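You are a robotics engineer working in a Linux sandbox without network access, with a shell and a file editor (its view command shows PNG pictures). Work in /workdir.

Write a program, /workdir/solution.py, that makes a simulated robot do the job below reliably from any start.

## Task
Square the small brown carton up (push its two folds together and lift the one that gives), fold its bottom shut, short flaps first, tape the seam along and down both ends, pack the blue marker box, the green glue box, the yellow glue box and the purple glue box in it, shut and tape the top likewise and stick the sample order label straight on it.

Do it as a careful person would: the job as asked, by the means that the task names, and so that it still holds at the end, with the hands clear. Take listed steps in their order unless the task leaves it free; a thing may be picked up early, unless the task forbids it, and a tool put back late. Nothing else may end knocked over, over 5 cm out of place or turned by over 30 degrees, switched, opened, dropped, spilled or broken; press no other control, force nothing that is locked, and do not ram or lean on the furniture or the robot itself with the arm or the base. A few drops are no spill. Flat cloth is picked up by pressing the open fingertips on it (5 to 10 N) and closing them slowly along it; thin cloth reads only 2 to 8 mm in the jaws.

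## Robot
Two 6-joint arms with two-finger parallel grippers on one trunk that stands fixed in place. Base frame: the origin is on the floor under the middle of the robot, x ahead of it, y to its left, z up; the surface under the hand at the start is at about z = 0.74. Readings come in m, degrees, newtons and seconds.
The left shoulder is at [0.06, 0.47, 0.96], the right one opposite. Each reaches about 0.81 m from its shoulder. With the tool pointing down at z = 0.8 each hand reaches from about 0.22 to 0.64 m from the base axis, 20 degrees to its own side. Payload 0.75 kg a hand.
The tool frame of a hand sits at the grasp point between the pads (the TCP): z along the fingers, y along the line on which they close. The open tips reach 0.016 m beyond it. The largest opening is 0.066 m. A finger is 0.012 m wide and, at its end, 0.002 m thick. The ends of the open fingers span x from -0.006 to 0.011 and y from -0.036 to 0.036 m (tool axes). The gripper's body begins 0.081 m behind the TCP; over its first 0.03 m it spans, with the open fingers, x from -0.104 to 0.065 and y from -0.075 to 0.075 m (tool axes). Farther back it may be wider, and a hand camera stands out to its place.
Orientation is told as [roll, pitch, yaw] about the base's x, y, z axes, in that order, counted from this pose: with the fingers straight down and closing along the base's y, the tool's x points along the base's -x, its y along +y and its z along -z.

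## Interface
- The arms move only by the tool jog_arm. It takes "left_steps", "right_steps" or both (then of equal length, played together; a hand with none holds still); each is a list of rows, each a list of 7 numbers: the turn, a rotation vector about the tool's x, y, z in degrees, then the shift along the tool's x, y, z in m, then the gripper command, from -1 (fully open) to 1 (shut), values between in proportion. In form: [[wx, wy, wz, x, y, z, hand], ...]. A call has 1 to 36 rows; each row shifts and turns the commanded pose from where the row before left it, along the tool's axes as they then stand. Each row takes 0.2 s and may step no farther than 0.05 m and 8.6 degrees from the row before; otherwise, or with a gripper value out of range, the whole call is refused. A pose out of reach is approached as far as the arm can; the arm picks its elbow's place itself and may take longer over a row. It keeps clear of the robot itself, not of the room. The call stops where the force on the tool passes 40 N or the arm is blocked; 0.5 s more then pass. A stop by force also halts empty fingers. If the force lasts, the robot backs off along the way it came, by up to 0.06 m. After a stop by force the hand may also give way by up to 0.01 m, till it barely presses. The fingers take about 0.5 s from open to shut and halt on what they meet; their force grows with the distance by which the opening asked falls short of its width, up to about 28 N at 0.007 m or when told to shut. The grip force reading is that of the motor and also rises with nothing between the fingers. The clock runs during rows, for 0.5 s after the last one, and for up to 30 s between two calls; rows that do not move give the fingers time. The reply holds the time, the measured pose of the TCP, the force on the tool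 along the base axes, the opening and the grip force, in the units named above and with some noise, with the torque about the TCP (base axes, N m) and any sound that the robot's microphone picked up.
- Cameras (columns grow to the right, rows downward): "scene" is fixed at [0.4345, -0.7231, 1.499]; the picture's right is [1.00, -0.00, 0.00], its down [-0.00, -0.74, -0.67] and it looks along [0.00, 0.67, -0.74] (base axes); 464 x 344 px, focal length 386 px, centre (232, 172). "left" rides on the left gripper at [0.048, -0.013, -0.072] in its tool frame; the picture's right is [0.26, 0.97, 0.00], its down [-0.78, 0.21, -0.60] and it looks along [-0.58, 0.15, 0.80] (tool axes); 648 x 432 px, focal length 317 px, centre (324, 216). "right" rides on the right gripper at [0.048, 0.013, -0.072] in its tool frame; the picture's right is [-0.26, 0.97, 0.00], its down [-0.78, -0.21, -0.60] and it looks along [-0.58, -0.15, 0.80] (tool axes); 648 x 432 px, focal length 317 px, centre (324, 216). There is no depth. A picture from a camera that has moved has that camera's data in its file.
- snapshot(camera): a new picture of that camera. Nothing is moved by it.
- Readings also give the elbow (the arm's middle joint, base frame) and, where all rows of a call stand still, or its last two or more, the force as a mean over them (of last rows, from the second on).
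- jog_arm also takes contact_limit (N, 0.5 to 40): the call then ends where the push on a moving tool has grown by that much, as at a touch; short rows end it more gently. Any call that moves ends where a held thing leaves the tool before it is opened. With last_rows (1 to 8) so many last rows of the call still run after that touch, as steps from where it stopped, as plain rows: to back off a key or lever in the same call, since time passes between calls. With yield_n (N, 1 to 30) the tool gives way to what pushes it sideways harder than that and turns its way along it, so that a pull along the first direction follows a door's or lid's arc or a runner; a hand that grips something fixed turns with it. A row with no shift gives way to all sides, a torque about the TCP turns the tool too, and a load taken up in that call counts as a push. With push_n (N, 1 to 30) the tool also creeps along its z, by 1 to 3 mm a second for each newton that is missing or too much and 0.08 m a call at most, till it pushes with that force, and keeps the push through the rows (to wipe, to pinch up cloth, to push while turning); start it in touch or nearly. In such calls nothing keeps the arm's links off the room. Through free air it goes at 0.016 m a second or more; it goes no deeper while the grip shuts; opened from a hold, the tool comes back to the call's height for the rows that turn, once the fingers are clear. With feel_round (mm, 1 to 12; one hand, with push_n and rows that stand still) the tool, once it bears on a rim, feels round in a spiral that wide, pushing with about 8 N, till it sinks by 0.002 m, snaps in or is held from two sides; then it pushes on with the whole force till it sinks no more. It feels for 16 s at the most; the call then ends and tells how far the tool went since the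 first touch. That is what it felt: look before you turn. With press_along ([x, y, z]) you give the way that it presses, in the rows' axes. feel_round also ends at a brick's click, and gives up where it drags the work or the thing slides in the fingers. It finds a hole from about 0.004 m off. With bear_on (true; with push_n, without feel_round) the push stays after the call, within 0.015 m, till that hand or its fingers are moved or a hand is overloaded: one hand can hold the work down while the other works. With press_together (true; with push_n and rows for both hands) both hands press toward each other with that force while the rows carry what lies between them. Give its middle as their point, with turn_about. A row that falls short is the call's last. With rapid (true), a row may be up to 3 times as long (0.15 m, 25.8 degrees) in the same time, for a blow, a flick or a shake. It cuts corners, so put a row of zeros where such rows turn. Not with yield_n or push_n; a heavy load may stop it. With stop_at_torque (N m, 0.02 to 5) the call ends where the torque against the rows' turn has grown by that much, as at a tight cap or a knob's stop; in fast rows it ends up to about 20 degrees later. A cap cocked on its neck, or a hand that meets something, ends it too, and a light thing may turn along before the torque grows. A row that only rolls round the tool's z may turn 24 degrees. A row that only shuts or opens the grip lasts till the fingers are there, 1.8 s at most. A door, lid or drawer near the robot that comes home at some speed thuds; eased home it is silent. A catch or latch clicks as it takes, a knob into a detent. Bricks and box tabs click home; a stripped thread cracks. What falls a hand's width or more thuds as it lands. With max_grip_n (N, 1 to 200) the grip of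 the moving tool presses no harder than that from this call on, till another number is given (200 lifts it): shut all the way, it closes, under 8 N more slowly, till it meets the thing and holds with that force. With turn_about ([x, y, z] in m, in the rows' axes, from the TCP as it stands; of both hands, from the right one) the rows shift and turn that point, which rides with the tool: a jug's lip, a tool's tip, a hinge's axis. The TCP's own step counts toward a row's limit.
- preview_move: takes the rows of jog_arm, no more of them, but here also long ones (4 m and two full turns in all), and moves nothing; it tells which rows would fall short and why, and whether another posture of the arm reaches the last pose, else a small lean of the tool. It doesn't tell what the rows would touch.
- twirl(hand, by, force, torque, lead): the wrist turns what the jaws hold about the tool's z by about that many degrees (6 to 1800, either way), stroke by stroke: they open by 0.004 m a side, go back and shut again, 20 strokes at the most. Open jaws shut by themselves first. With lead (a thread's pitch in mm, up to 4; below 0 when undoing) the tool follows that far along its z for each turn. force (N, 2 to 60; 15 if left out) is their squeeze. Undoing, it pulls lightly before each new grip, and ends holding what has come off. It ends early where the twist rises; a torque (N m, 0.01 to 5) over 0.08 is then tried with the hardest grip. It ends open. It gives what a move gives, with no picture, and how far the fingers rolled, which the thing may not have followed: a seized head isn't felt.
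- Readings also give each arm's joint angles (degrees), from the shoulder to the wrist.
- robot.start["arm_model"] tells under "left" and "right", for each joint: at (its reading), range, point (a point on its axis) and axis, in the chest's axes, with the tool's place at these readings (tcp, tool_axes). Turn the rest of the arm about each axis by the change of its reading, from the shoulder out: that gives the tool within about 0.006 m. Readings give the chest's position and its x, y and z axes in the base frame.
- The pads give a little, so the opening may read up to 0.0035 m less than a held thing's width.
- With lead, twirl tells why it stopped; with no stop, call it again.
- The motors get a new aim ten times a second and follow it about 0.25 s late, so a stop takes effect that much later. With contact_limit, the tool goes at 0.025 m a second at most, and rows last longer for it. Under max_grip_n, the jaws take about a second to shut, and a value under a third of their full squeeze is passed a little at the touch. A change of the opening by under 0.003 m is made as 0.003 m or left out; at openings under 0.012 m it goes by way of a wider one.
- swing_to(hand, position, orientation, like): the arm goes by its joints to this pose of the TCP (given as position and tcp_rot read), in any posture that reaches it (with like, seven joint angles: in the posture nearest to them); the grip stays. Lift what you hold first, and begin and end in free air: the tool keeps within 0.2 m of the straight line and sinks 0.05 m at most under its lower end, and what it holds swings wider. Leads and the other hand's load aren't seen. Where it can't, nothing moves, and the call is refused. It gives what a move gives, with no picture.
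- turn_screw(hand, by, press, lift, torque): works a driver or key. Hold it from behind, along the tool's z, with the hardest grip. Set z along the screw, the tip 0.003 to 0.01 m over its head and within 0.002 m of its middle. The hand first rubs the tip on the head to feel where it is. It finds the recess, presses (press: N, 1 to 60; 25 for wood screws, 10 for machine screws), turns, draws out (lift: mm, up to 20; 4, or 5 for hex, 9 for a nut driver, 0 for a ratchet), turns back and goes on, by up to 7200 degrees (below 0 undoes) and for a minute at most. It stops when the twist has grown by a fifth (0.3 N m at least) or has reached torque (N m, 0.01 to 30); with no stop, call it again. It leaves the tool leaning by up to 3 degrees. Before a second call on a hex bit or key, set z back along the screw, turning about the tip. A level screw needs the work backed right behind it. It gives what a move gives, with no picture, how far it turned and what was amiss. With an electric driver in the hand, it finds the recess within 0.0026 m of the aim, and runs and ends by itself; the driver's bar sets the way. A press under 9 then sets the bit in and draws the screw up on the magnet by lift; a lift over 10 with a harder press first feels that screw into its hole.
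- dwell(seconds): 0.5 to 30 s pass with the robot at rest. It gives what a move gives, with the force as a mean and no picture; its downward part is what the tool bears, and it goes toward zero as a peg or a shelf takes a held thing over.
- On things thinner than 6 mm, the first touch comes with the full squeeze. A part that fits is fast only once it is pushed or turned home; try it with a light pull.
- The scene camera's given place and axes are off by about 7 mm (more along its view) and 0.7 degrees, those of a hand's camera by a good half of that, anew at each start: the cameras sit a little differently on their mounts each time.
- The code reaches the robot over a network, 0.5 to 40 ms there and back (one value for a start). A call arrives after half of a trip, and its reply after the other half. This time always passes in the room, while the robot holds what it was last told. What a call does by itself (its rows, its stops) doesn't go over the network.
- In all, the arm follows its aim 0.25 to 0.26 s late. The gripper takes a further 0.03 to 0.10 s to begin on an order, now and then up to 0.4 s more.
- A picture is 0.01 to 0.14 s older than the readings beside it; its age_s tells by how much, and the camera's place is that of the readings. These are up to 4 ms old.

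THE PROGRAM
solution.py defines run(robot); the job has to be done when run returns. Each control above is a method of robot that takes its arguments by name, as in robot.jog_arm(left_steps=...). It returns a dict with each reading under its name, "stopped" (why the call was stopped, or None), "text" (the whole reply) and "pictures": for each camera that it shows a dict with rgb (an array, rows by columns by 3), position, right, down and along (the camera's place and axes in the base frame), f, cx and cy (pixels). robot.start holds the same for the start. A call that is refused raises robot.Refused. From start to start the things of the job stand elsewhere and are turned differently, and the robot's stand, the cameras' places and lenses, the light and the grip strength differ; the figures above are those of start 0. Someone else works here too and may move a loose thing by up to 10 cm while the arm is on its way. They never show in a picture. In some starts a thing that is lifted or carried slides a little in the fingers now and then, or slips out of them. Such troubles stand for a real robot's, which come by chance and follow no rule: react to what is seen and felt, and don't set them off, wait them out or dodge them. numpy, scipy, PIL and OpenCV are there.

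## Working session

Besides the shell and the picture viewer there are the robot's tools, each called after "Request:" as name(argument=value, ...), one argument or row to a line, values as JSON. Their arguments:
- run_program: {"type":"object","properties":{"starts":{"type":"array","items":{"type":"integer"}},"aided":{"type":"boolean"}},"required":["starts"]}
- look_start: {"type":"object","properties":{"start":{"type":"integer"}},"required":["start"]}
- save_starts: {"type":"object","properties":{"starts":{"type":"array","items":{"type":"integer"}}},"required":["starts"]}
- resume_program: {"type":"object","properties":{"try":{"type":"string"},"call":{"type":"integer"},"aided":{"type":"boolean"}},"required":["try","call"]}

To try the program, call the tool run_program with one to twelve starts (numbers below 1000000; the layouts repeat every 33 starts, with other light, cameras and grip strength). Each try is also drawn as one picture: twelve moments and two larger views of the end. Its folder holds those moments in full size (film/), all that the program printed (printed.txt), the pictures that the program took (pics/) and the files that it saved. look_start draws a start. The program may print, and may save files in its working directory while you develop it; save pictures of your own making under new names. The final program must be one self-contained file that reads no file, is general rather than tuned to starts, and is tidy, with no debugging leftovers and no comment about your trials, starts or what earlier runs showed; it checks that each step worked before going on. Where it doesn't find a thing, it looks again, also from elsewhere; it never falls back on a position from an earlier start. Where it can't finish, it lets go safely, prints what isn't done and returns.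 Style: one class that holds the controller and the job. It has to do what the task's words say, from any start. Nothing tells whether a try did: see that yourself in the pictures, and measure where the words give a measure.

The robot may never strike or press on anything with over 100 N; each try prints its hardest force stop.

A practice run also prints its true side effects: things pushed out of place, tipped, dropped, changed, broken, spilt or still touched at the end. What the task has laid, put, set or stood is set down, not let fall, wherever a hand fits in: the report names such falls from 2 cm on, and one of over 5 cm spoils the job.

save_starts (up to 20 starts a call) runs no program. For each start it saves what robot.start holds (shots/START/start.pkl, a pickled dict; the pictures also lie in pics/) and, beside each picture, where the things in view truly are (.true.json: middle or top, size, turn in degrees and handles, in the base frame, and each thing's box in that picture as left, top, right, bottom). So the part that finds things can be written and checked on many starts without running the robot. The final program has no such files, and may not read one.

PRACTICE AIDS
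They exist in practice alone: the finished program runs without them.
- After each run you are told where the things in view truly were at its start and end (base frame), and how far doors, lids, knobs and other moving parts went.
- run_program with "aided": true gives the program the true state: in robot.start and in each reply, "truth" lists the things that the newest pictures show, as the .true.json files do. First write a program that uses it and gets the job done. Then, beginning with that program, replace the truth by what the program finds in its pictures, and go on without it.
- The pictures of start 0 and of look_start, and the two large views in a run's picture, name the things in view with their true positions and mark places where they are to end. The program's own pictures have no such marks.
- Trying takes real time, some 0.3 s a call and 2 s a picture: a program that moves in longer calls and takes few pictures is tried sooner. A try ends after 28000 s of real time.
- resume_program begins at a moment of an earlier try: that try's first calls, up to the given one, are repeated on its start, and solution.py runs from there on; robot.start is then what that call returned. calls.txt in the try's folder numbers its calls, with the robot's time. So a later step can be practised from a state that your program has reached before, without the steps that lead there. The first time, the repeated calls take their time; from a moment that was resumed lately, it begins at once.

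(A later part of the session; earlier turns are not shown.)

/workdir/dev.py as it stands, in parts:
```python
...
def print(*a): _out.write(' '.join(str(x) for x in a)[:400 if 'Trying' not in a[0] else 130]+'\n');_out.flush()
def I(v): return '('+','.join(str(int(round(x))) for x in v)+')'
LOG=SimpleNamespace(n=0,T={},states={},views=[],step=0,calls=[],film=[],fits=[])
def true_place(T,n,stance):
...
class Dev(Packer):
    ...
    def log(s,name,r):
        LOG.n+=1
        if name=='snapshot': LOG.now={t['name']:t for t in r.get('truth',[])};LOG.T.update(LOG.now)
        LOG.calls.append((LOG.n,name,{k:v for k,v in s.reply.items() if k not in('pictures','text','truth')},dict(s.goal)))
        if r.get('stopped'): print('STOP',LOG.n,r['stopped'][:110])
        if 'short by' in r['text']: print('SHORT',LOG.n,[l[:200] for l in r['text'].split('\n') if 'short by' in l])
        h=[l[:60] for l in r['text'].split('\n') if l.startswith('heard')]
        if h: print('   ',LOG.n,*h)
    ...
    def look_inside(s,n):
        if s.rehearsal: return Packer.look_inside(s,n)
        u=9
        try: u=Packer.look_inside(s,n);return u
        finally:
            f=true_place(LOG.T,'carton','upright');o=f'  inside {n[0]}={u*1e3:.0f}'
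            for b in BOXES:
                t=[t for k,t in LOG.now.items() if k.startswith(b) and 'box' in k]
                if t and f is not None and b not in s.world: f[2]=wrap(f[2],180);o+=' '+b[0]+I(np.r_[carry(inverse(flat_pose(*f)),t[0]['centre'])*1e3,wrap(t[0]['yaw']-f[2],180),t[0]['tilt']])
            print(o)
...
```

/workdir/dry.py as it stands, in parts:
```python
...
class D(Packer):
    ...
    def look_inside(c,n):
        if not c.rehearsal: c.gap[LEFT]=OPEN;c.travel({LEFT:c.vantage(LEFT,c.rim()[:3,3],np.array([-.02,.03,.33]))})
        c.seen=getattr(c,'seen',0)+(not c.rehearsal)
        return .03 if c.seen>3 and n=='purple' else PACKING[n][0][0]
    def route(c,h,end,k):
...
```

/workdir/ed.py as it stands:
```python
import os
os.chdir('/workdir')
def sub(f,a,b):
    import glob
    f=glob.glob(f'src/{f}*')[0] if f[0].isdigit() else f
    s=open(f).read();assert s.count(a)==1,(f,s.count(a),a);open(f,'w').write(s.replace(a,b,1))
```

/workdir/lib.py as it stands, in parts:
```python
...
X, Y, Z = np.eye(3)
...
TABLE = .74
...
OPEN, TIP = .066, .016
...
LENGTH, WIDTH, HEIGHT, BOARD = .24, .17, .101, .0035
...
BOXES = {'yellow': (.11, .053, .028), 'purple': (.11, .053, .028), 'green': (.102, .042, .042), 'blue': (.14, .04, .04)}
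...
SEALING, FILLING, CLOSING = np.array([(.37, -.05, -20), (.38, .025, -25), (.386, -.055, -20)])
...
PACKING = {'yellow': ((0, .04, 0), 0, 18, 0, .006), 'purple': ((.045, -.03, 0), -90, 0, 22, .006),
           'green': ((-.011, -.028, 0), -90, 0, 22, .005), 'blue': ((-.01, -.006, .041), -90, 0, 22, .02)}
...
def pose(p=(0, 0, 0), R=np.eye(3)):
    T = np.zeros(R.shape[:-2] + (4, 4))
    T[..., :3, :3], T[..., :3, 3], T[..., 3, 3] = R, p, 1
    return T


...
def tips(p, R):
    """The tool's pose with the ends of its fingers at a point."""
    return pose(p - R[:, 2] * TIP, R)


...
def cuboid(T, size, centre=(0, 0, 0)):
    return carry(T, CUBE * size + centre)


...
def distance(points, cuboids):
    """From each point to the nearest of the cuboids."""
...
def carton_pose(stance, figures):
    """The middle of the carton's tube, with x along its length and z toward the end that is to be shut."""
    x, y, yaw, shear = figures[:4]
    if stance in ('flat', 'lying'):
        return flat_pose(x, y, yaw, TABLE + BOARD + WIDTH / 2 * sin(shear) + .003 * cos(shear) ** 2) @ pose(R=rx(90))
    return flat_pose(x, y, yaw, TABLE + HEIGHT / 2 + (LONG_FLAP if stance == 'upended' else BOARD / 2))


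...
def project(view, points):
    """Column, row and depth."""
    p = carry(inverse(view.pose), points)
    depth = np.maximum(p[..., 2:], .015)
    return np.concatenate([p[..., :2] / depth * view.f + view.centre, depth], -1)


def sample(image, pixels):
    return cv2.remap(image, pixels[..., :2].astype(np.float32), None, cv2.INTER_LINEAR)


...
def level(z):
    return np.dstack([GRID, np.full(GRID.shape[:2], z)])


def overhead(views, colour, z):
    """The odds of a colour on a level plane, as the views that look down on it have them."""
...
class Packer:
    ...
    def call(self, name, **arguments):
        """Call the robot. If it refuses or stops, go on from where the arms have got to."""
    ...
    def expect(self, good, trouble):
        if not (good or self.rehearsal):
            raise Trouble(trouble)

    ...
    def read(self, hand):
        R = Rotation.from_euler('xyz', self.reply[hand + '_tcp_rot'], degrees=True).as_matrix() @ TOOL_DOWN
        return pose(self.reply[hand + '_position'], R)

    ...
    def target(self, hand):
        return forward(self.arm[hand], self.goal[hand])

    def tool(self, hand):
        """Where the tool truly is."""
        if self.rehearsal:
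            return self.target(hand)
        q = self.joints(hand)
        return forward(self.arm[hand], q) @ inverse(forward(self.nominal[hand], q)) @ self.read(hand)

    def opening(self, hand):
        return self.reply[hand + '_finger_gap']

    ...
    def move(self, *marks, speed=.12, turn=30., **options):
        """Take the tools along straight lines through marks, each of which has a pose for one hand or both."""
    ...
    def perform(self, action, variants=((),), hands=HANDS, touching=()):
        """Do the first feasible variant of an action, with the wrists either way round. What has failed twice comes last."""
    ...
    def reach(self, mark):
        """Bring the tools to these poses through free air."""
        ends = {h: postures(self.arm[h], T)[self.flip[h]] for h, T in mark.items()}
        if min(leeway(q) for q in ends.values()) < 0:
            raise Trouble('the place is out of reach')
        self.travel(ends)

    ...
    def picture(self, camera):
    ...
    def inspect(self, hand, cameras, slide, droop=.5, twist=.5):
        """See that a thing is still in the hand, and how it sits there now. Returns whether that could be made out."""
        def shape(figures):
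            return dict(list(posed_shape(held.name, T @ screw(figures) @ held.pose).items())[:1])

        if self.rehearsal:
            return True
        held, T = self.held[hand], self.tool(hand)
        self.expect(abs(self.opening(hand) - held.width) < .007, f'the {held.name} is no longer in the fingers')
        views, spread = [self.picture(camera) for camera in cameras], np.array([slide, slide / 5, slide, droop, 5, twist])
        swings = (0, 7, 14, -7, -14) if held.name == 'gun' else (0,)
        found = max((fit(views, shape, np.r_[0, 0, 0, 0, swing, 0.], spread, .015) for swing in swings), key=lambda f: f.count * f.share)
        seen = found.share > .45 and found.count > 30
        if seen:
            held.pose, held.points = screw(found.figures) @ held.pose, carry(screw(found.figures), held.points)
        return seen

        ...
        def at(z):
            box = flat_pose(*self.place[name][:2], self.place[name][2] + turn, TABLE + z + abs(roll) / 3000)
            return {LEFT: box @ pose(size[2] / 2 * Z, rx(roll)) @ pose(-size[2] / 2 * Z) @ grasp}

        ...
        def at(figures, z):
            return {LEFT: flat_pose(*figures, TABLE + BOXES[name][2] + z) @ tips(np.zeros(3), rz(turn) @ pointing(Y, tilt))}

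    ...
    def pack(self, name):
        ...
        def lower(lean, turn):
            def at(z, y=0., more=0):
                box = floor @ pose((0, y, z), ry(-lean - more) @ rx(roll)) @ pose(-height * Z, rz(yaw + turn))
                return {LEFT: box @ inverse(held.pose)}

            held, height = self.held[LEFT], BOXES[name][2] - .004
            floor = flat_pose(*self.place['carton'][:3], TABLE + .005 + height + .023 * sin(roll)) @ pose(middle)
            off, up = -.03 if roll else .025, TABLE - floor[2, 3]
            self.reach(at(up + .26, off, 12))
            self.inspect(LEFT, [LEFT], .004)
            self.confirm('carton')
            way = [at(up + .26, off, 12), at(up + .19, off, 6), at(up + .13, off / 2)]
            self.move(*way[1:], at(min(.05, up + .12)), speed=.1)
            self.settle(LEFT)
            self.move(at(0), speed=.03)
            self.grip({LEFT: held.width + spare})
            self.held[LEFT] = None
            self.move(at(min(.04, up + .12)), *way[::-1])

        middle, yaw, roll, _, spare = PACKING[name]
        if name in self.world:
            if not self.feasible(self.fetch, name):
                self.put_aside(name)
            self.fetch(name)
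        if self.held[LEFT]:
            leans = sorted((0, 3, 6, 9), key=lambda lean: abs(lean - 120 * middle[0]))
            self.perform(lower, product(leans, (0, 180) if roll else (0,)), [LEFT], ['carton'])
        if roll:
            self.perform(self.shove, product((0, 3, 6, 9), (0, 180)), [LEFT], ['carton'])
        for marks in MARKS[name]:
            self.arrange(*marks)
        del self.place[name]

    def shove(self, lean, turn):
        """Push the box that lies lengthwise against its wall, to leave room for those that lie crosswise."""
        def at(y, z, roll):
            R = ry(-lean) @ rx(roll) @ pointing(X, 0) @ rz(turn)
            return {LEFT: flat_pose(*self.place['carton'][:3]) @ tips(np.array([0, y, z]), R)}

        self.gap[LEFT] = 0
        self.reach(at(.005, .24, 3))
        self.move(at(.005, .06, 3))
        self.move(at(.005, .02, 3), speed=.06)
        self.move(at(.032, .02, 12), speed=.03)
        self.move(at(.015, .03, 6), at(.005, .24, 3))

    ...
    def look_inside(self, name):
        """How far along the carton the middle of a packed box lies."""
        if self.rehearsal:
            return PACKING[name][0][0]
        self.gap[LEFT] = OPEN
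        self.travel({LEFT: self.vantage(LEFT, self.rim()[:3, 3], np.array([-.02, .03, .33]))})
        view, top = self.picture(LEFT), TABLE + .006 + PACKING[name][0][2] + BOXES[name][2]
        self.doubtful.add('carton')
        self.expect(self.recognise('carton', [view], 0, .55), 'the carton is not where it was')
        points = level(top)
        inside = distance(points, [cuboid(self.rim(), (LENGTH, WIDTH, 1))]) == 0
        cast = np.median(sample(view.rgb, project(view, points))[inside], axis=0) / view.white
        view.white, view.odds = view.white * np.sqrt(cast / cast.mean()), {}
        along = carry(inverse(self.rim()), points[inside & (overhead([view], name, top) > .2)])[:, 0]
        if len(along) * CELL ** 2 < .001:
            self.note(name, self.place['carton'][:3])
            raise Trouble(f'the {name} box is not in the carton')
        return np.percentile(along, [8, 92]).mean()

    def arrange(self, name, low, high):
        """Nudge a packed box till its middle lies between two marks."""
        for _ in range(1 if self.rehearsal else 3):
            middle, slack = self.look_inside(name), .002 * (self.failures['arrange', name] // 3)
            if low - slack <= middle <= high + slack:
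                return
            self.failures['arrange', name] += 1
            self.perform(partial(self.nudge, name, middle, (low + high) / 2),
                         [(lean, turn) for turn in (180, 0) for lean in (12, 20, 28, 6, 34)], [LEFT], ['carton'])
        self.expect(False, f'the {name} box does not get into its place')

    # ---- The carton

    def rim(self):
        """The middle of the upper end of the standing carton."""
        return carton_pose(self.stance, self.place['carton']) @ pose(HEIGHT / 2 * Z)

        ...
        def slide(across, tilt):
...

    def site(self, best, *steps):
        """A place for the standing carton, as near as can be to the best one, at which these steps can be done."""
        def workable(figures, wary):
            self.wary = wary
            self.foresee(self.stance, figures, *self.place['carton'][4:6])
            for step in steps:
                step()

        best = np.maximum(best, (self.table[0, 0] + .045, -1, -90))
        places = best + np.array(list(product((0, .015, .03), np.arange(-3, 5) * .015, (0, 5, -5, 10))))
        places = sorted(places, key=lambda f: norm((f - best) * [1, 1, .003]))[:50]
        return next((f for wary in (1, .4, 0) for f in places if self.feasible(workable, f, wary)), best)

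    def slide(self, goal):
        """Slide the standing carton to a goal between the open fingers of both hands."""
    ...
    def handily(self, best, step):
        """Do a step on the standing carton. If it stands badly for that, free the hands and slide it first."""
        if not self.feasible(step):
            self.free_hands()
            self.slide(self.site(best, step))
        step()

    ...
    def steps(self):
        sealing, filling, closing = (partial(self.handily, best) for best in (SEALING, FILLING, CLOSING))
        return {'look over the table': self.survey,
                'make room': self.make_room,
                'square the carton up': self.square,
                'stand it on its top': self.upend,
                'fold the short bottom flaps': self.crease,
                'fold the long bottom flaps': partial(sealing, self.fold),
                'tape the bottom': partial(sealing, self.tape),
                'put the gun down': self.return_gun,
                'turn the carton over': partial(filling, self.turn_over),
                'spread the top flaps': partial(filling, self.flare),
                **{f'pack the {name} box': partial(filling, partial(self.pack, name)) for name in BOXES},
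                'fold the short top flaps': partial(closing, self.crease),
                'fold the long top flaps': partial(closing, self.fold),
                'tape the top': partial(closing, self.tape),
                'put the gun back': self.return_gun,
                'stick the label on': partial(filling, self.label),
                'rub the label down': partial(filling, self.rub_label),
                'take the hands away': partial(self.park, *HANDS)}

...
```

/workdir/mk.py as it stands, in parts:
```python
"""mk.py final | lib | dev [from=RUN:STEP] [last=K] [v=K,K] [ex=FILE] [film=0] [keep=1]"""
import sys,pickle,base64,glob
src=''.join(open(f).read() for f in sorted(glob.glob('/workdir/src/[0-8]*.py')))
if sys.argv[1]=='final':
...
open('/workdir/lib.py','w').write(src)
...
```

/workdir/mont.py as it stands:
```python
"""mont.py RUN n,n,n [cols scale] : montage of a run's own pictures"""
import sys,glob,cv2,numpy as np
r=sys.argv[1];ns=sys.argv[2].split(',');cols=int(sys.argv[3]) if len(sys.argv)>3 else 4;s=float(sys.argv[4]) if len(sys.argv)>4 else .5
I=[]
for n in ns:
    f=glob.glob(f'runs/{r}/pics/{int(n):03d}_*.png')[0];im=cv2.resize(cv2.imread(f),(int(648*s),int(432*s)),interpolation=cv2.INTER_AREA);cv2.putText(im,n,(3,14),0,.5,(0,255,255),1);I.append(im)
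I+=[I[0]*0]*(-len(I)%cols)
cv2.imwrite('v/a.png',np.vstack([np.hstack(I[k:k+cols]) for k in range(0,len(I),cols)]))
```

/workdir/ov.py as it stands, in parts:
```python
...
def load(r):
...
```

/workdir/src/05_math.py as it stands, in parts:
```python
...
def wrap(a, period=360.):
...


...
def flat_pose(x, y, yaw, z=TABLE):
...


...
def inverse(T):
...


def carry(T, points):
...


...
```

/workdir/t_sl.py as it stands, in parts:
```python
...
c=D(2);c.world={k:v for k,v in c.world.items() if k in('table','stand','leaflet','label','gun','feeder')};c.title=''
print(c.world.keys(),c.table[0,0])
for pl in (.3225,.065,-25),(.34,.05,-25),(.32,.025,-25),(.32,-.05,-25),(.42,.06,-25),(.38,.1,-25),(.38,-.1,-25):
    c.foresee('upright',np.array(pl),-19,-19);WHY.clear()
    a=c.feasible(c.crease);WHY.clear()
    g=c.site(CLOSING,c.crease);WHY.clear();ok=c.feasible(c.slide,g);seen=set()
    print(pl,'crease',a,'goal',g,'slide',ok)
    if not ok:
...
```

```bash
cd /workdir && python3 - <<'E'
from ed import *
sub('50','''    def site(self, best, *steps):
        """A place for the standing carton, as near as can be to the best one, at which these steps can be done."""
        def workable(figures, wary):
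''','''    def site(self, best, *steps, sliding=False):
        """A place for the standing carton, as near as can be to the best one, at which these steps can be done."""
        def workable(figures, wary):
            if sliding:
                self.slide(figures)
''')
sub('50',"self.slide(self.site(best, step))","self.slide(self.site(best, step, sliding=True))")
sub('80',"'fold the short top flaps': partial(closing,","'fold the short top flaps': partial(filling,")
s=open('t_sl.py').read().replace("c.site(CLOSING,c.crease)","c.site(FILLING,c.crease,sliding=True)").replace("for pl in","import time\nfor pl in").replace("print(pl,","print('%.0f'%time.process_time(),pl,");open('t_sl.py','w').write(s)
E
python3 mk.py lib; OMP_NUM_THREADS=1 python3 t_sl.py
cat > ex/y1.py <<'E'
# log the box in the carton at every motion of the yellow step
def _box(s,tag):
    if s.rehearsal or LOG.step!=10 or s.stance!='upright' or s.tool(LEFT)[1,3]>.2: return
    s.call('snapshot',camera='scene');s.picture(LEFT);f=true_place(LOG.T,'carton','upright');t=[t for k,t in LOG.now.items() if k.startswith('yellow')]
    if f is None: return
    f[2]=wrap(f[2],180);W=inverse(flat_pose(*f))
    print(f'  Y[{LOG.n}]',tag,'tcp',I(carry(W,s.tool(LEFT)[:3,3])*1e3),'e',I((s.tool(LEFT)-s.target(LEFT))[:3,3]*1e3),'g%.0f'%(s.opening(LEFT)*1e3),I(s.reply['left_ft_force']),*[I(np.r_[carry(W,x['centre'])*1e3,wrap(x['yaw']-f[2],180),x['tilt']]) for x in t],'C',I(f*[1e3,1e3,1]),I((s.place['carton'][:3]-f)*[1e3,1e3,1]))
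def _wrap(n):
    o=getattr(Dev,n)
    def f(s,*a,**k):
        try: return o(s,*a,**k)
        finally: _box(s,n)
    setattr(Dev,n,f)
_wrap('move');_wrap('grip')
E
python3 mk.py dev ex=ex/y1.py tries=6
```

```text
dict_keys(['table', 'stand', 'leaflet', 'gun', 'feeder', 'label']) 0.1
0 (0.3225, 0.065, -25) crease False goal [  0.38   0.03 -25.  ] slide True
1 (0.34, 0.05, -25) crease True goal [  0.38   0.03 -25.  ] slide True
1 (0.32, 0.025, -25) crease False goal [  0.38   0.03 -25.  ] slide True
1 (0.32, -0.05, -25) crease False goal [  0.38   0.03 -25.  ] slide True
1 (0.42, 0.06, -25) crease False goal [  0.38   0.03 -25.  ] slide True
1 (0.38, 0.1, -25) crease False goal [  0.38   0.03 -25.  ] slide True
14 (0.38, -0.1, -25) crease True goal [  0.38   0.03 -25.  ] slide False
      self.move(at(start[:3], .02), at(start[:3]), speed=.05) | the right arm would touch something {'feeder': (-0.018, -24), 'label': (-0.019, -24)} (78, 78) [0, 1]
      self.reach(at(start[:3], .045, .03)) | the place is out of reach (78, 78) [0, 0]
```

Request:
run_program(
  starts=[200,204,205,207],
  aided=true,
)

```text
start 200: the program ran to its end; ended at 1074 s after 585 calls; force stops 0; side effects: none; picture: runs/118_start200/film.png
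truly, at the start (base frame, m): small brown carton middle [0.332, 0.065, 0.742], turned -77.0 degrees; blue marker box middle [0.548, 0.364, 0.76], turned -89.0 degrees; small brown carton inside top [0.289, 0.055, 0.828], turned -77.0 degrees; green glue box middle [0.429, 0.447, 0.761], turned 91.0 degrees; yellow glue box middle [0.38, 0.304, 0.754], turned -9.0 degrees; purple glue box middle [0.313, 0.492, 0.754], turned 174.0 degrees; sample order label middle [0.379, -0.294, 0.815], turned -98.0 degrees; small brown carton left wall middle [0.324, 0.099, 0.749], turned to 2.0 degrees (shut 90.0, open 0.0); small brown carton back wall middle [0.371, -0.1, 0.752], turned to 178.0 degrees (shut 90.0, open 0.0); small brown carton front top flap middle [0.423, 0.087, 0.742], turned to 0.0 degrees (shut 90.0, open 0.0); small brown carton left top flap middle [0.411, 0.12, 0.749], turned to 0.0 degrees (shut 90.0, open 0.0); small brown carton back top flap middle [0.462, -0.079, 0.752], turned to 0.0 degrees (shut 90.0, open 0.0); small brown carton front bottom flap middle [0.241, 0.043, 0.742], turned to 0.0 degrees (shut 90.0, open 0.0); small brown carton left bottom flap middle [0.236, 0.078, 0.749], turned to 0.0 degrees (shut 90.0, open 0.0); small brown carton back bottom flap middle [0.28, -0.122, 0.752], turned to 0.0 degrees (shut 90.0, open 0.0); label feeder middle [0.404, -0.297, 0.777], turned -98.0 degrees
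truly, at the end (base frame, m): small brown carton middle [0.361, -0.133, 0.792], turned 160.0 degrees; sample order label middle [0.373, -0.088, 0.845], turned -109.0 degrees; label feeder middle [0.405, -0.297, 0.777], turned -98.0 degrees; blue tape gun middle [0.433, -0.465, 0.769], turned -20.0 degrees; small brown carton front top flap middle [0.375, -0.093, 0.843], turned to 90.6 degrees (shut 90.0, open 0.0)
truly, parts that move: small brown carton left wall turns from 90 (shut) to 0 (open) degrees: 2 at the start, 2 to 132.6 on the way, 87.8 at the end; small brown carton back wall turns from 90 (shut) to 0 (open) degrees: 178 at the start, 47.4 to 178 on the way, 92.2 at the end; small brown carton front top flap turns from 90 (shut) to 0 (open) degrees: 0 at the start, -38.9 to 90.6 on the way, 90.6 at the end; small brown carton left top flap turns from 90 (shut) to 0 (open) degrees: 0 at the start, -40.2 to 172 on the way, 103.2 at the end; small brown carton back top flap turns from 90 (shut) to 0 (open) degrees: 0 at the start, -40.7 to 90.6 on the way, 90.5 at the end; small brown carton front bottom flap turns from 90 (shut) to 0 (open) degrees: 0 at the start, -0.7 to 90.7 on the way, 90.3 at the end; small brown carton left bottom flap turns from 90 (shut) to 0 (open) degrees: 0 at the start, -0.2 to 172 on the way, 90 at the end; small brown carton back bottom flap turns from 90 (shut) to 0 (open) degrees: 0 at the start, 0 to 90.6 on the way, 90.3 at the end

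start 204: the program ran to its end; ended at 1024 s after 555 calls; force stops 0; side effects: none; picture: runs/118_start204/film.png
truly, at the start (base frame, m): small brown carton middle [0.308, -0.011, 0.742], turned -79.0 degrees; blue marker box middle [0.537, 0.167, 0.76], turned -83.0 degrees; small brown carton inside top [0.265, -0.02, 0.828], turned -79.0 degrees; green glue box middle [0.481, 0.433, 0.761], turned 70.0 degrees; yellow glue box middle [0.326, 0.203, 0.754], turned -54.0 degrees; purple glue box middle [0.312, 0.34, 0.754], turned -74.0 degrees; sample order label middle [0.44, -0.351, 0.815], turned -83.0 degrees; small brown carton back wall middle [0.342, -0.177, 0.752], turned to 178.0 degrees (shut 90.0, open 0.0); small brown carton left wall middle [0.301, 0.024, 0.749], turned to 2.0 degrees (shut 90.0, open 0.0); small brown carton front top flap middle [0.4, 0.008, 0.742], turned to 0.0 degrees (shut 90.0, open 0.0); small brown carton left top flap middle [0.39, 0.042, 0.749], turned to 0.0 degrees (shut 90.0, open 0.0); small brown carton back top flap middle [0.434, -0.159, 0.752], turned to 0.0 degrees (shut 90.0, open 0.0); small brown carton left bottom flap middle [0.213, 0.006, 0.749], turned to 0.0 degrees (shut 90.0, open 0.0); small brown carton back bottom flap middle [0.25, -0.196, 0.752], turned to 0.0 degrees (shut 90.0, open 0.0); label feeder middle [0.466, -0.348, 0.777], turned -83.0 degrees; leaflet middle [0.748, 0.021, 0.873], turned -95.0 degrees
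truly, at the end (base frame, m): small brown carton middle [0.36, -0.137, 0.792], turned 158.0 degrees; sample order label middle [0.375, -0.095, 0.844], turned -112.0 degrees; label feeder middle [0.466, -0.348, 0.777], turned -83.0 degrees; blue tape gun middle [0.452, -0.526, 0.769], turned 13.0 degrees; small brown carton front top flap middle [0.376, -0.097, 0.842], turned to 90.9 degrees (shut 90.0, open 0.0)
truly, parts that move: small brown carton back wall turns from 90 (shut) to 0 (open) degrees: 178 at the start, 47.1 to 178 on the way, 90.5 at the end; small brown carton left wall turns from 90 (shut) to 0 (open) degrees: 2 at the start, 2 to 132.9 on the way, 89.5 at the end; small brown carton front top flap turns from 90 (shut) to 0 (open) degrees: 0 at the start, -38.2 to 90.9 on the way, 90.9 at the end; small brown carton left top flap turns from 90 (shut) to 0 (open) degrees: 0 at the start, -38.7 to 172 on the way, 103.3 at the end; small brown carton back top flap turns from 90 (shut) to 0 (open) degrees: 0 at the start, -44.3 to 91.1 on the way, 91 at the end; small brown carton left bottom flap turns from 90 (shut) to 0 (open) degrees: 0 at the start, -0.4 to 172 on the way, 90 at the end; small brown carton back bottom flap turns from 90 (shut) to 0 (open) degrees: 0 at the start, 0 to 91 on the way, 90.3 at the end; small brown carton right wall turns from 90 (shut) to 0 (open) degrees: 2 at the start, 2 to 132.9 on the way, 89.5 at the end

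start 205: the program ran to its end; ended at 1030 s after 555 calls; force stops 0; side effects: none; picture: runs/118_start205/film.png
truly, at the start (base frame, m): small brown carton middle [0.38, 0.125, 0.742], turned -90.0 degrees; blue marker box middle [0.518, 0.299, 0.76], turned -13.0 degrees; small brown carton inside top [0.335, 0.125, 0.828], turned -90.0 degrees; green glue box middle [0.532, 0.497, 0.761], turned 172.0 degrees; yellow glue box middle [0.351, 0.32, 0.754], turned 148.0 degrees; purple glue box middle [0.382, 0.445, 0.754], turned 72.0 degrees; sample order label middle [0.475, -0.26, 0.815], turned -90.0 degrees; small brown carton back wall middle [0.38, -0.045, 0.752], turned to 178.0 degrees (shut 90.0, open 0.0); small brown carton back bottom flap middle [0.286, -0.045, 0.752], turned to 0.0 degrees (shut 90.0, open 0.0); small brown carton back top flap middle [0.474, -0.045, 0.752], turned to 0.0 degrees (shut 90.0, open 0.0); small brown carton front bottom flap middle [0.286, 0.125, 0.742], turned to 0.0 degrees (shut 90.0, open 0.0); small brown carton left wall middle [0.38, 0.16, 0.749], turned to 2.0 degrees (shut 90.0, open 0.0); small brown carton left bottom flap middle [0.29, 0.16, 0.749], turned to 0.0 degrees (shut 90.0, open 0.0); small brown carton front top flap middle [0.474, 0.125, 0.742], turned to 0.0 degrees (shut 90.0, open 0.0); small brown carton left top flap middle [0.47, 0.16, 0.749], turned to 0.0 degrees (shut 90.0, open 0.0); label feeder middle [0.501, -0.26, 0.777], turned -90.0 degrees
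truly, at the end (base frame, m): small brown carton middle [0.35, -0.131, 0.792], turned 158.0 degrees; sample order label middle [0.366, -0.09, 0.844], turned -112.0 degrees; blue tape gun middle [0.394, -0.395, 0.769], turned 1.0 degrees; label feeder middle [0.501, -0.26, 0.777], turned -90.0 degrees; small brown carton front top flap middle [0.366, -0.091, 0.842], turned to 90.9 degrees (shut 90.0, open 0.0)
truly, parts that move: small brown carton back wall turns from 90 (shut) to 0 (open) degrees: 178 at the start, 46.3 to 178 on the way, 90.7 at the end; small brown carton back bottom flap turns from 90 (shut) to 0 (open) degrees: 0 at the start, -1 to 90.9 on the way, 90.2 at the end; small brown carton back top flap turns from 90 (shut) to 0 (open) degrees: 0 at the start, -40.9 to 90.9 on the way, 90.8 at the end; small brown carton front bottom flap turns from 90 (shut) to 0 (open) degrees: 0 at the start, -1 to 91 on the way, 90.2 at the end; small brown carton left wall turns from 90 (shut) to 0 (open) degrees: 2 at the start, 2 to 133.7 on the way, 89.3 at the end; small brown carton left bottom flap turns from 90 (shut) to 0 (open) degrees: 0 at the start, -0.2 to 172 on the way, 89.9 at the end; small brown carton front top flap turns from 90 (shut) to 0 (open) degrees: 0 at the start, -39.9 to 90.9 on the way, 90.9 at the end; small brown carton left top flap turns from 90 (shut) to 0 (open) degrees: 0 at the start, -40.2 to 172 on the way, 103.9 at the end

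start 207: the program ran to its end; ended at 1271 s after 684 calls; force stops 0; side effects: none; picture: runs/118_start207/film.png
truly, at the start (base frame, m): small brown carton middle [0.38, 0.075, 0.742], turned -90.0 degrees; blue marker box middle [0.521, 0.247, 0.76], turned -169.0 degrees; small brown carton inside top [0.335, 0.075, 0.828], turned -90.0 degrees; green glue box middle [0.562, 0.35, 0.761], turned -173.0 degrees; yellow glue box middle [0.227, 0.336, 0.754], turned -101.0 degrees; purple glue box middle [0.381, 0.401, 0.754], turned 3.0 degrees; sample order label middle [0.475, -0.31, 0.815], turned -90.0 degrees; small brown carton back wall middle [0.38, -0.095, 0.752], turned to 178.0 degrees (shut 90.0, open 0.0); small brown carton back bottom flap middle [0.286, -0.095, 0.752], turned to 0.0 degrees (shut 90.0, open 0.0); small brown carton left wall middle [0.38, 0.11, 0.749], turned to 2.0 degrees (shut 90.0, open 0.0); small brown carton front bottom flap middle [0.286, 0.075, 0.742], turned to 0.0 degrees (shut 90.0, open 0.0); small brown carton left bottom flap middle [0.29, 0.11, 0.749], turned to 0.0 degrees (shut 90.0, open 0.0); small brown carton back top flap middle [0.474, -0.095, 0.752], turned to 0.0 degrees (shut 90.0, open 0.0); small brown carton front top flap middle [0.474, 0.075, 0.742], turned to 0.0 degrees (shut 90.0, open 0.0); small brown carton left top flap middle [0.47, 0.11, 0.749], turned to 0.0 degrees (shut 90.0, open 0.0); label feeder middle [0.501, -0.31, 0.777], turned -90.0 degrees
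truly, at the end (base frame, m): small brown carton middle [0.344, -0.13, 0.792], turned 159.0 degrees; sample order label middle [0.358, -0.086, 0.845], turned -110.0 degrees; blue tape gun middle [0.393, -0.445, 0.769], turned 11.0 degrees; label feeder middle [0.501, -0.31, 0.777], turned -90.0 degrees; small brown carton front top flap middle [0.36, -0.09, 0.843], turned to 90.6 degrees (shut 90.0, open 0.0)
truly, parts that move: small brown carton back wall turns from 90 (shut) to 0 (open) degrees: 178 at the start, 47.8 to 178 on the way, 92.2 at the end; small brown carton back bottom flap turns from 90 (shut) to 0 (open) degrees: 0 at the start, 0 to 90.6 on the way, 90.2 at the end; small brown carton left wall turns from 90 (shut) to 0 (open) degrees: 2 at the start, 2 to 132.2 on the way, 87.8 at the end; small brown carton front bottom flap turns from 90 (shut) to 0 (open) degrees: 0 at the start, -0.2 to 90.6 on the way, 90.2 at the end; small brown carton left bottom flap turns from 90 (shut) to 0 (open) degrees: 0 at the start, -0.1 to 172 on the way, 89.9 at the end; small brown carton back top flap turns from 90 (shut) to 0 (open) degrees: 0 at the start, -45.2 to 90.6 on the way, 90.5 at the end; small brown carton front top flap turns from 90 (shut) to 0 (open) degrees: 0 at the start, -39.8 to 90.6 on the way, 90.6 at the end; small brown carton left top flap turns from 90 (shut) to 0 (open) degrees: 0 at the start, -41.6 to 172 on the way, 103.6 at the end
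```

```bash
cd /workdir; for s in 200 204 205 207; do echo "--- $s"; grep -E "Trying|STOP|SHORT" runs/118_start$s/out.txt | cut -c1-120; awk '/== 10/{p=1} /== 11/{p=0} p' runs/118_start$s/out.txt | grep -E "Y\[|inspect|do |inside" | cut -c1-130; done
```

```text
--- 200
Trying to pack the purple box: the purple is not where it was
Trying to pack the blue box: the blue is not where it was
  do pick [0, 0, 0] [0]
  inspect 294 (-4,0,1,0,-1,0) 0.98 128 
  do lower [0, 0] [0]
  inspect 297 (0,0,1,0,0,0) 0.96 76 
  Y[301] move tcp (-3,36,89) e (0,1,1) g52 (0,-1,1) (1,42,80,0,18) C (381,33,-25) (-1,-5,-1)
  Y[306] move tcp (2,37,47) e (4,0,9) g52 (0,1,9) (6,44,39,0,17) C (381,32,-25) (-1,-4,-1)
  Y[309] grip tcp (-1,38,39) e (3,2,1) g59 (1,-1,2) (6,46,32,0,3) C (381,32,-25) (-1,-4,-1)
  Y[312] move tcp (-5,4,257) e (-2,0,-5) g59 (-1,0,-3) (4,47,32,0,3) C (381,32,-25) (-1,-4,-1)
  do shove [0, 0] [0]
  Y[316] move tcp (1,1,76) e (0,1,0) g0 (0,-2,2) (4,47,32,0,3) C (381,32,-25) (-1,-4,-1)
  Y[319] move tcp (1,1,36) e (0,1,0) g0 (1,-1,2) (4,47,32,0,3) C (381,32,-25) (-1,-4,-1)
  Y[322] move tcp (1,20,37) e (-2,-2,1) g0 (-4,5,1) (4,59,32,0,3) C (381,34,-26) (-1,-7,0)
  Y[325] move tcp (1,-2,256) e (0,1,0) g0 (-4,6,-2) (4,59,32,0,3) C (381,35,-26) (-1,-7,0)
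  inside y=5 y(4,59,32,0,3)
--- 204
Trying to pack the blue box: the blue is not where it was
  do pick [0, 0, 0] [0]
  inspect 280 (-3,0,2,0,-1,0) 0.99 131 
  do lower [0, 0] [0]
  inspect 283 (0,0,0,0,1,0) 0.95 83 
  Y[287] move tcp (-11,42,88) e (0,1,0) g52 (1,-2,1) (-2,42,78,1,18) C (380,23,-27) (-6,5,1)
  Y[290] move tcp (-9,43,43) e (3,1,5) g52 (0,-1,6) (1,43,34,0,18) C (380,23,-27) (-6,5,1)
  Y[293] grip tcp (-11,44,36) e (2,3,-2) g59 (-2,1,1) (1,45,27,1,0) C (380,23,-27) (-6,5,1)
  Y[296] move tcp (-11,12,259) e (0,1,-2) g59 (0,1,-3) (-2,49,27,5,0) C (380,23,-27) (-6,5,1)
  do shove [0, 0] [0]
  Y[300] move tcp (-8,8,76) e (1,2,0) g0 (2,-2,2) (-2,49,27,5,0) C (380,23,-27) (-6,5,1)
  Y[303] move tcp (-8,9,35) e (1,4,-1) g0 (0,1,2) (-2,49,27,5,0) C (380,23,-27) (-6,5,1)
  Y[306] move tcp (-8,27,36) e (0,0,0) g0 (-4,4,0) (0,58,26,0,0) C (382,26,-27) (-8,2,1)
  Y[309] move tcp (-8,4,255) e (1,2,-1) g0 (-7,10,-5) (0,58,26,0,0) C (382,26,-27) (-8,2,1)
  inside y=1 y(0,58,26,0,0)
--- 205
SHORT 262 ["right hand out of reach, approached as far as the arm can: row 8 (row 8: the arm can't take that pose from t
  do pick [0, 0, 0] [0]
  inspect 300 (-2,0,0,0,0,0) 0.99 142 
  do lower [0, 0] [0]
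  inspect 303 (0,0,1,0,-1,0) 0.87 77 
  Y[307] move tcp (-4,40,87) e (0,0,0) g52 (1,-3,2) (0,41,79,1,18) C (382,26,-26) (-2,1,0)
  Y[310] move tcp (-3,40,41) e (1,0,5) g52 (0,0,5) (1,42,33,1,18) C (382,26,-26) (-2,1,0)
  Y[313] grip tcp (-3,40,42) e (1,0,5) g59 (-2,3,0) (1,43,27,1,0) C (382,26,-26) (-2,1,0)
  Y[316] move tcp (-4,8,257) e (0,-1,-3) g59 (6,-12,3) (0,44,27,-1,0) C (382,26,-26) (-2,1,0)
  do shove [0, 0] [0]
  Y[320] move tcp (-2,5,77) e (0,1,1) g0 (2,-2,2) (0,44,27,-1,0) C (382,26,-26) (-2,1,0)
  Y[323] move tcp (-2,5,36) e (0,0,0) g0 (2,-3,1) (0,44,27,-1,0) C (382,26,-26) (-2,1,0)
  Y[326] move tcp (-3,25,36) e (-2,-1,0) g0 (-6,9,1) (0,59,26,0,0) C (382,28,-26) (-2,-1,0)
  Y[329] move tcp (-3,2,255) e (-1,1,-1) g0 (-7,10,-4) (0,58,26,0,0) C (382,28,-26) (-2,-1,0)
  inside y=2 y(0,58,26,0,0)
--- 207
STOP 207 stopped in row 8 (right hand): the held thing left the tool; the commanded pose is now the measured one
Trying to tape the bottom: stopped in row 8 (right hand): the held thing left the tool; the commanded pose is now the me
Trying to pack the yellow box: the yellow is not where it was
Trying to tape the top: the gun is not to be made out in the hand
Trying to tape the top: the arms cannot get at it
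  do pick [0, 0, 0] [0]
  do pick [0, 0, 0] [0]
  inspect 369 (-5,0,5,0,-1,0) 0.99 136 
  do lower [0, 0] [0]
  inspect 372 (0,1,1,0,0,0) 0.89 75 
  Y[376] move tcp (-8,38,91) e (-3,1,-2) g52 (1,-2,0) (-2,41,77,1,18) C (376,24,-26) (1,1,1)
  Y[382] move tcp (-5,37,47) e (-1,-1,5) g52 (-2,3,6) (0,41,34,1,18) C (376,24,-26) (1,1,1)
  Y[385] grip tcp (-5,38,44) e (-1,-1,2) g59 (-1,2,2) (0,42,26,1,0) C (376,24,-26) (1,1,1)
  Y[388] move tcp (-4,10,260) e (1,0,-6) g58 (0,1,-4) (0,42,26,1,0) C (376,24,-26) (1,1,1)
  do shove [0, 0] [0]
  Y[392] move tcp (0,8,76) e (0,2,0) g0 (1,-2,1) (0,42,26,1,0) C (376,24,-26) (1,1,1)
  Y[395] move tcp (0,7,36) e (0,1,0) g0 (1,-1,1) (0,42,26,1,0) C (376,24,-26) (1,1,1)
  Y[398] move tcp (-1,26,36) e (-2,-2,1) g0 (-5,7,2) (-1,58,24,0,0) C (378,26,-25) (0,-1,0)
  Y[401] move tcp (0,6,253) e (1,2,-3) g0 (-7,9,-4) (-1,58,24,0,0) C (378,26,-25) (0,-1,0)
  inside y=3 y(-1,58,24,0,0)
```

```bash
cd /workdir && sed -n '272,298p' runs/117_start200/calls.txt | tr '\n' ';'; echo; python3 mont.py 117_start200 310,313,327,335 2 .9; grep -E "^== 16" -A32 runs/118_start207/out.txt | cut -c1-150;  grep -E "^== 6" -A32 runs/118_start207/out.txt | cut -c1-150
```

```text
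272 575.1 s jog_arm;273 575.1 s snapshot;274 576.5 s jog_arm;275 577.4 s jog_arm;276 578.4 s jog_arm;277 578.4 s snapshot;278 581.9 s jog_arm;279 584.5 s jog_arm;280 585.8 s jog_arm;281 585.8 s snapshot;282 589.9 s jog_arm;283 592.6 s jog_arm;284 592.7 s snapshot;285 592.7 s snapshot;286 595.7 s jog_arm;287 596.6 s jog_arm;288 597.5 s jog_arm;289 600.1 s jog_arm;290 601.8 s jog_arm;291 604.8 s jog_arm;292 606.1 s jog_arm;293 608.4 s jog_arm;294 610.0 s jog_arm;295 611.7 s jog_arm;296 614.4 s jog_arm;297 617.4 s jog_arm;298 617.4 s snapshot;
== 16 tape the top n512 t908
  do action [28, 9] [0]
  conf 515 gun (0,-2,1) 141 91
  conf 517 gun (1,-1,0) 110 91
  do show_gun [20] [0]
  inspect 528 (4,0,-6,0,22,0) 0.44 87 true roller(-9,-2,84) centre(-9,-2,23)
Trying to tape the top: the gun is not to be made out in the hand
  do show_gun [20] [0]
  inspect 534 (3,0,-5,0,23,0) 0.45 87 true roller(-3,-3,4) centre(-3,-2,-3)
Trying to tape the top: the arms cannot get at it
  do action [14, 0, 0] [0]
  see 546 gun  (392,-440,11) moved(-2,4,0) err(0,5,0) 0.73 109 0.71 103 upright 5
  do action [78, 78] [0, 1]
  conf 552 carton (0,1,-1) 89 1
  see 562 carton  (386,-55,-20,91,52,101,54,100) moved(0,0,0) err(1,2,0) 0.97 349
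  do action [28, 9] [0]
  conf 566 gun (0,-2,1) 139 88
  conf 569 gun (1,-1,0) 105 85
  do show_gun [20] [0]
  inspect 580 (2,1,-1,0,3,0) 0.87 195 true roller(0,-2,3) centre(0,-2,2)
  do stroke [20] [0, 0]
  conf 584 carton (0,0,-2) 49 3
    591 heard: rip
    592 heard: rip
[593] follow 2 R(508,-92,1005) e(-5,4,-6) F(13,3,-5) g22| roller(136,-3,-40) model(120,0,-40) B(358,-139,792) y160 t90 BT91 FT91 LT104 RB90 RT104 
    594 heard: rip
    598 heard: rip
    599 heard: rip, rip
    604 heard: rip, rip, rip, rip
    608 heard: rip
[609] follow 0 R(101,52,931) e(4,-2,-3) F(-8,3,-2) g22| roller(-137,-7,-26) model(-131,-3,-14) B(358,-139,792) y160 t90 BT91 FT91 LT104 RB90 RT104 
    610 heard: rip
    612 heard: snap
== 6 tape the bottom n199 t339
  do action [28, 9] [0]
  conf 202 gun (0,1,1) 167 59
  conf 204 gun (1,1,-1) 113 81
STOP 207 stopped in row 8 (right hand): the held thing left the tool; the commanded pose is now the measured one
Trying to tape the bottom: stopped in row 8 (right hand): the held thing left the tool; the commanded pose is now the measured one
  see 221 gun  (383,-443,22) moved(-4,-4,3) err(0,2,0) 0.82 217 0.81 215 upended 5
  do action [34, 9] [0]
  conf 225 gun (0,1,1) 215 49
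  conf 228 gun (0,0,-1) 125 73
  do show_gun [20] [0]
  inspect 239 (-1,1,-4,0,17,1) 0.68 152 true roller(0,3,7) centre(0,-1,1)
  do stroke [20] [0, 0]
  conf 243 carton (1,0,-2) 53 3
    252 heard: rip
[255] follow 8 R(486,-75,1096) e(-6,4,4) F(12,2,-2) g22| roller(136,-3,-30) model(115,4,-30) B(339,-126,877) y-19 t90 BB91 FB91 LB104 LW88 RB104 
    256 heard: rip
    260 heard: rip
    265 heard: rip, rip, rip, rip, rip
    270 heard: rip
[271] follow 0 R(87,56,1015) e(4,-3,-4) F(-7,2,-2) g22| roller(-133,-12,-23) model(-132,-6,-16) B(340,-130,876) y-18 t90 BB91 FB91 LB104 LW88 RB104 
    272 heard: rip
    274 heard: snap
  see 279 carton  (371,-42,-18,88,93,100,86,100) moved(1,2,1) err(0,3,0) 0.98 189
[281] end B(340,-126,876) y-18 t90 BB91 FB90 LB104 LW88 RB104 
== 7 put the gun down n281 t501
  do action [14, 0, 0] [0]
  see 289 gun  (391,-442,11) moved(-3,2,0) err(0,5,0) 0.74 114 0.73 115 upended 5
[291] end B(340,-126,876) y-18 t90 
== 8 turn the carton over n291 t524
  do action [1] [0, 1]
  conf 296 carton (0,0,-1) 81 0
  see 311 carton  (381,26,-26,91,1,-1,2,1) moved(1,1,-1) err(2,1,0) 0.94 292
```

View /workdir/v/a.png

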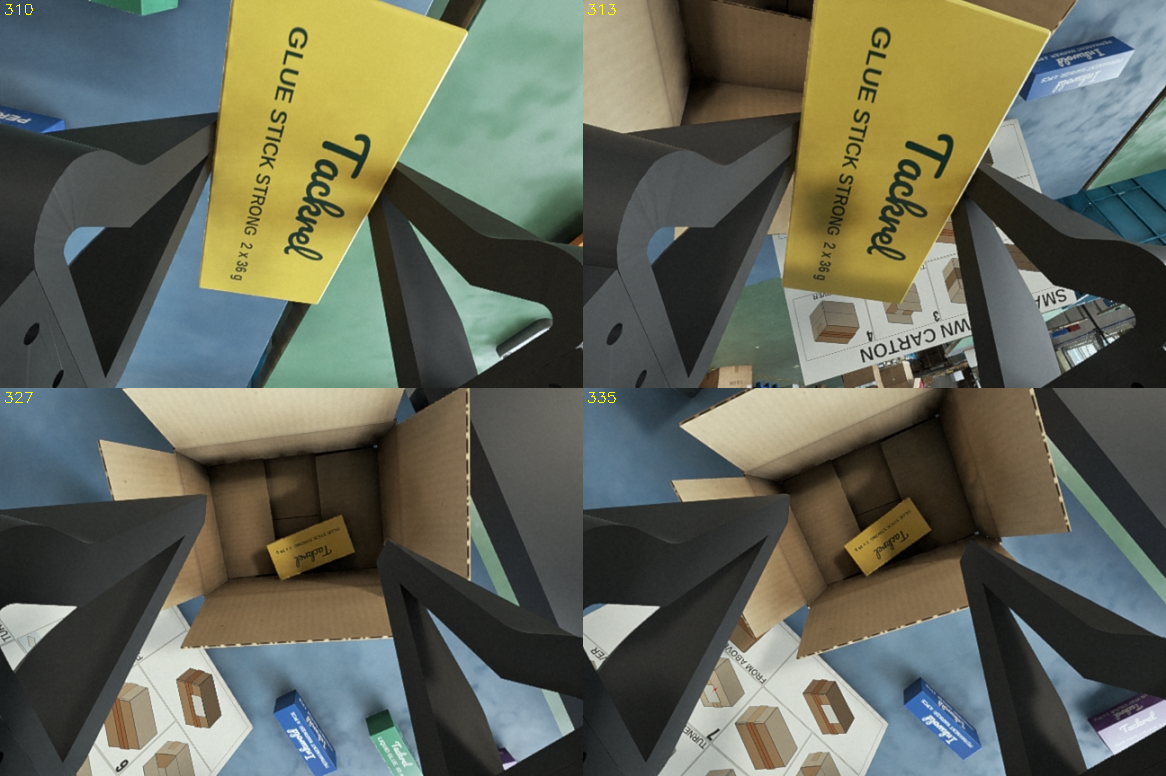

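```bash
cd /workdir && python3 - <<'E'
from ed import *
sub('40','''            self.move(at(min(.04, up + .12)), *way[::-1])
''','''            self.move(at(.012, -spare / 2 * bool(roll)), speed=.04, gaps={LEFT: min(OPEN, held.width + spare * (1 + bool(roll)))})
            self.move(at(min(.04, up + .12), -spare / 2 * bool(roll)), *way[::-1])
''')
sub('40','''        if roll:
            self.perform(self.shove, product((0, 3, 6, 9), (0, 180)), [LEFT], ['carton'])
''','')
sub('40','def shove(self, lean, turn):','def shove(self, middle, edge, lean, turn):')
sub('40','tips(np.array([0, y, z]), R)}','tips(np.array([middle, y, z]), R)}')
sub('40','''        self.gap[LEFT] = 0
        self.reach(at(.005, .24, 3))
        self.move(at(.005, .06, 3))
        self.move(at(.005, .02, 3), speed=.06)
''','''        start, self.gap[LEFT] = min(.005, edge - .012), 0
        self.reach(at(start, .24, 3))
        self.move(at(start, .06, 3))
        self.move(at(start, .02, 3), speed=.06)
''')
sub('40','''        """How far along the carton the middle of a packed box lies."""
        if self.rehearsal:
            return PACKING[name][0][0]
''','''        """How far along the carton the middle of a packed box lies, and how far across it the box begins."""
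        if self.rehearsal:
            return PACKING[name][0][0], PACKING[name][0][1] - BOXES[name][1] / 2
''')
sub('40','''        along = carry(inverse(self.rim()), points[inside & (overhead([view], name, top) > .2)])[:, 0]
''','''        along, across, _ = carry(inverse(self.rim()), points[inside & (overhead([view], name, top) > .2)]).T
''')
sub('40',"return np.percentile(along, [8, 92]).mean()","return np.percentile(along, [8, 92]).mean(), np.percentile(across, 3)")
s=open('src/40_boxes.py').read();k=s.index('    def arrange')
open('src/40_boxes.py','w').write(s[:k]+'''    def arrange(self, name, low, high):
        """Nudge a packed box till its middle lies between two marks. The one that lies lengthwise must also lie along its wall."""
        for _ in range(1 if self.rehearsal else 4):
            (middle, edge), slack = self.look_inside(name), .002 * (self.failures['arrange', name] // 3)
            if not low - slack <= middle <= high + slack:
                self.perform(partial(self.nudge, name, middle, (low + high) / 2),
                             [(lean, turn) for turn in (180, 0) for lean in (12, 20, 28, 6, 34)], [LEFT], ['carton'])
            elif PACKING[name][1] == 0 and edge < .026 - slack:
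                self.perform(partial(self.shove, middle, edge), product((0, 3, 6, 9), (0, 180)), [LEFT], ['carton'])
            else:
                return
            self.failures['arrange', name] += 1
        self.expect(False, f'the {name} box does not get into its place')
''')
sub('30',"swings = (0, 7, 14, -7, -14)","swings = (0, 7, 14, 21, -7, -14)")
sub('dev.py',"u=9\n","u=9,9\n");sub('dev.py',"={u*1e3:.0f}'","={u[0]*1e3:.0f},{u[1]*1e3:.0f}'")
sub('dry.py',"return .03 if c.seen>3 and n=='purple' else PACKING[n][0][0]","return .03 if c.seen>4 and n=='purple' else PACKING[n][0][0],.03 if c.seen>1 and not c.rehearsal else .0135")
E
python3 mk.py lib
cat > t_in.py <<'E'
import lib,pickle,glob,sys
from lib import *
for f in sorted(glob.glob('runs/11[48]_*/log.pkl')):
    L=pickle.load(open(f,'rb'));V=[v for v in L['views'] if v['step']==10 and v['hand']=='left' and not v['held']['left'] and v['tool']['left'][2,3]>1.05 and v['tool']['left'][1,3]<.2]
    v=SimpleNamespace(**V[-1]);v.rgb=cv2.imdecode(v.rgb,1);v.odds={};name='yellow'
    st=pickle.loads(L['states'][11][1]);rim=carton_pose('upright',st['place']['carton'])@pose(HEIGHT/2*Z);top=TABLE+.006+.028
    points=level(top);inside=distance(points,[cuboid(rim,(LENGTH,WIDTH,1))])==0
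    cast=np.median(sample(v.rgb,project(v,points))[inside],axis=0)/v.white;v.white=v.white*np.sqrt(cast/cast.mean())
    a,b,_=carry(inverse(rim),points[inside&(overhead([v],name,top)>.2)]).T
    print(f[5:17],len(a),np.round(np.percentile(b,[3,50,97])*1e3))
E
python3 t_in.py; OMP_NUM_THREADS=1 python3 dry.py 0 12 18
```

```text
114_start119 237 [34. 59. 84.]
114_start131 224 [35. 59. 83.]
114_start137 206 [34. 57. 82.]
114_start159 181 [34. 54. 81.]
118_start200 242 [19. 56. 83.]
118_start204 238 [34. 58. 84.]
118_start205 213 [35. 60. 83.]
118_start207 193 [35. 59. 83.]
 0 0.41,-0.03,-90 0.37,-0.05,-20 0.39,-0.06,-20 p b y Ttape the topr5 ok 13s
12 0.43,-0.05,-90 0.37,-0.05,-20 0.39,-0.06,-20 p y ok 9s
18 0.43,-0.05,-90 0.37,-0.05,-20 0.39,-0.06,-20 p g y b ok 9s
ok
```

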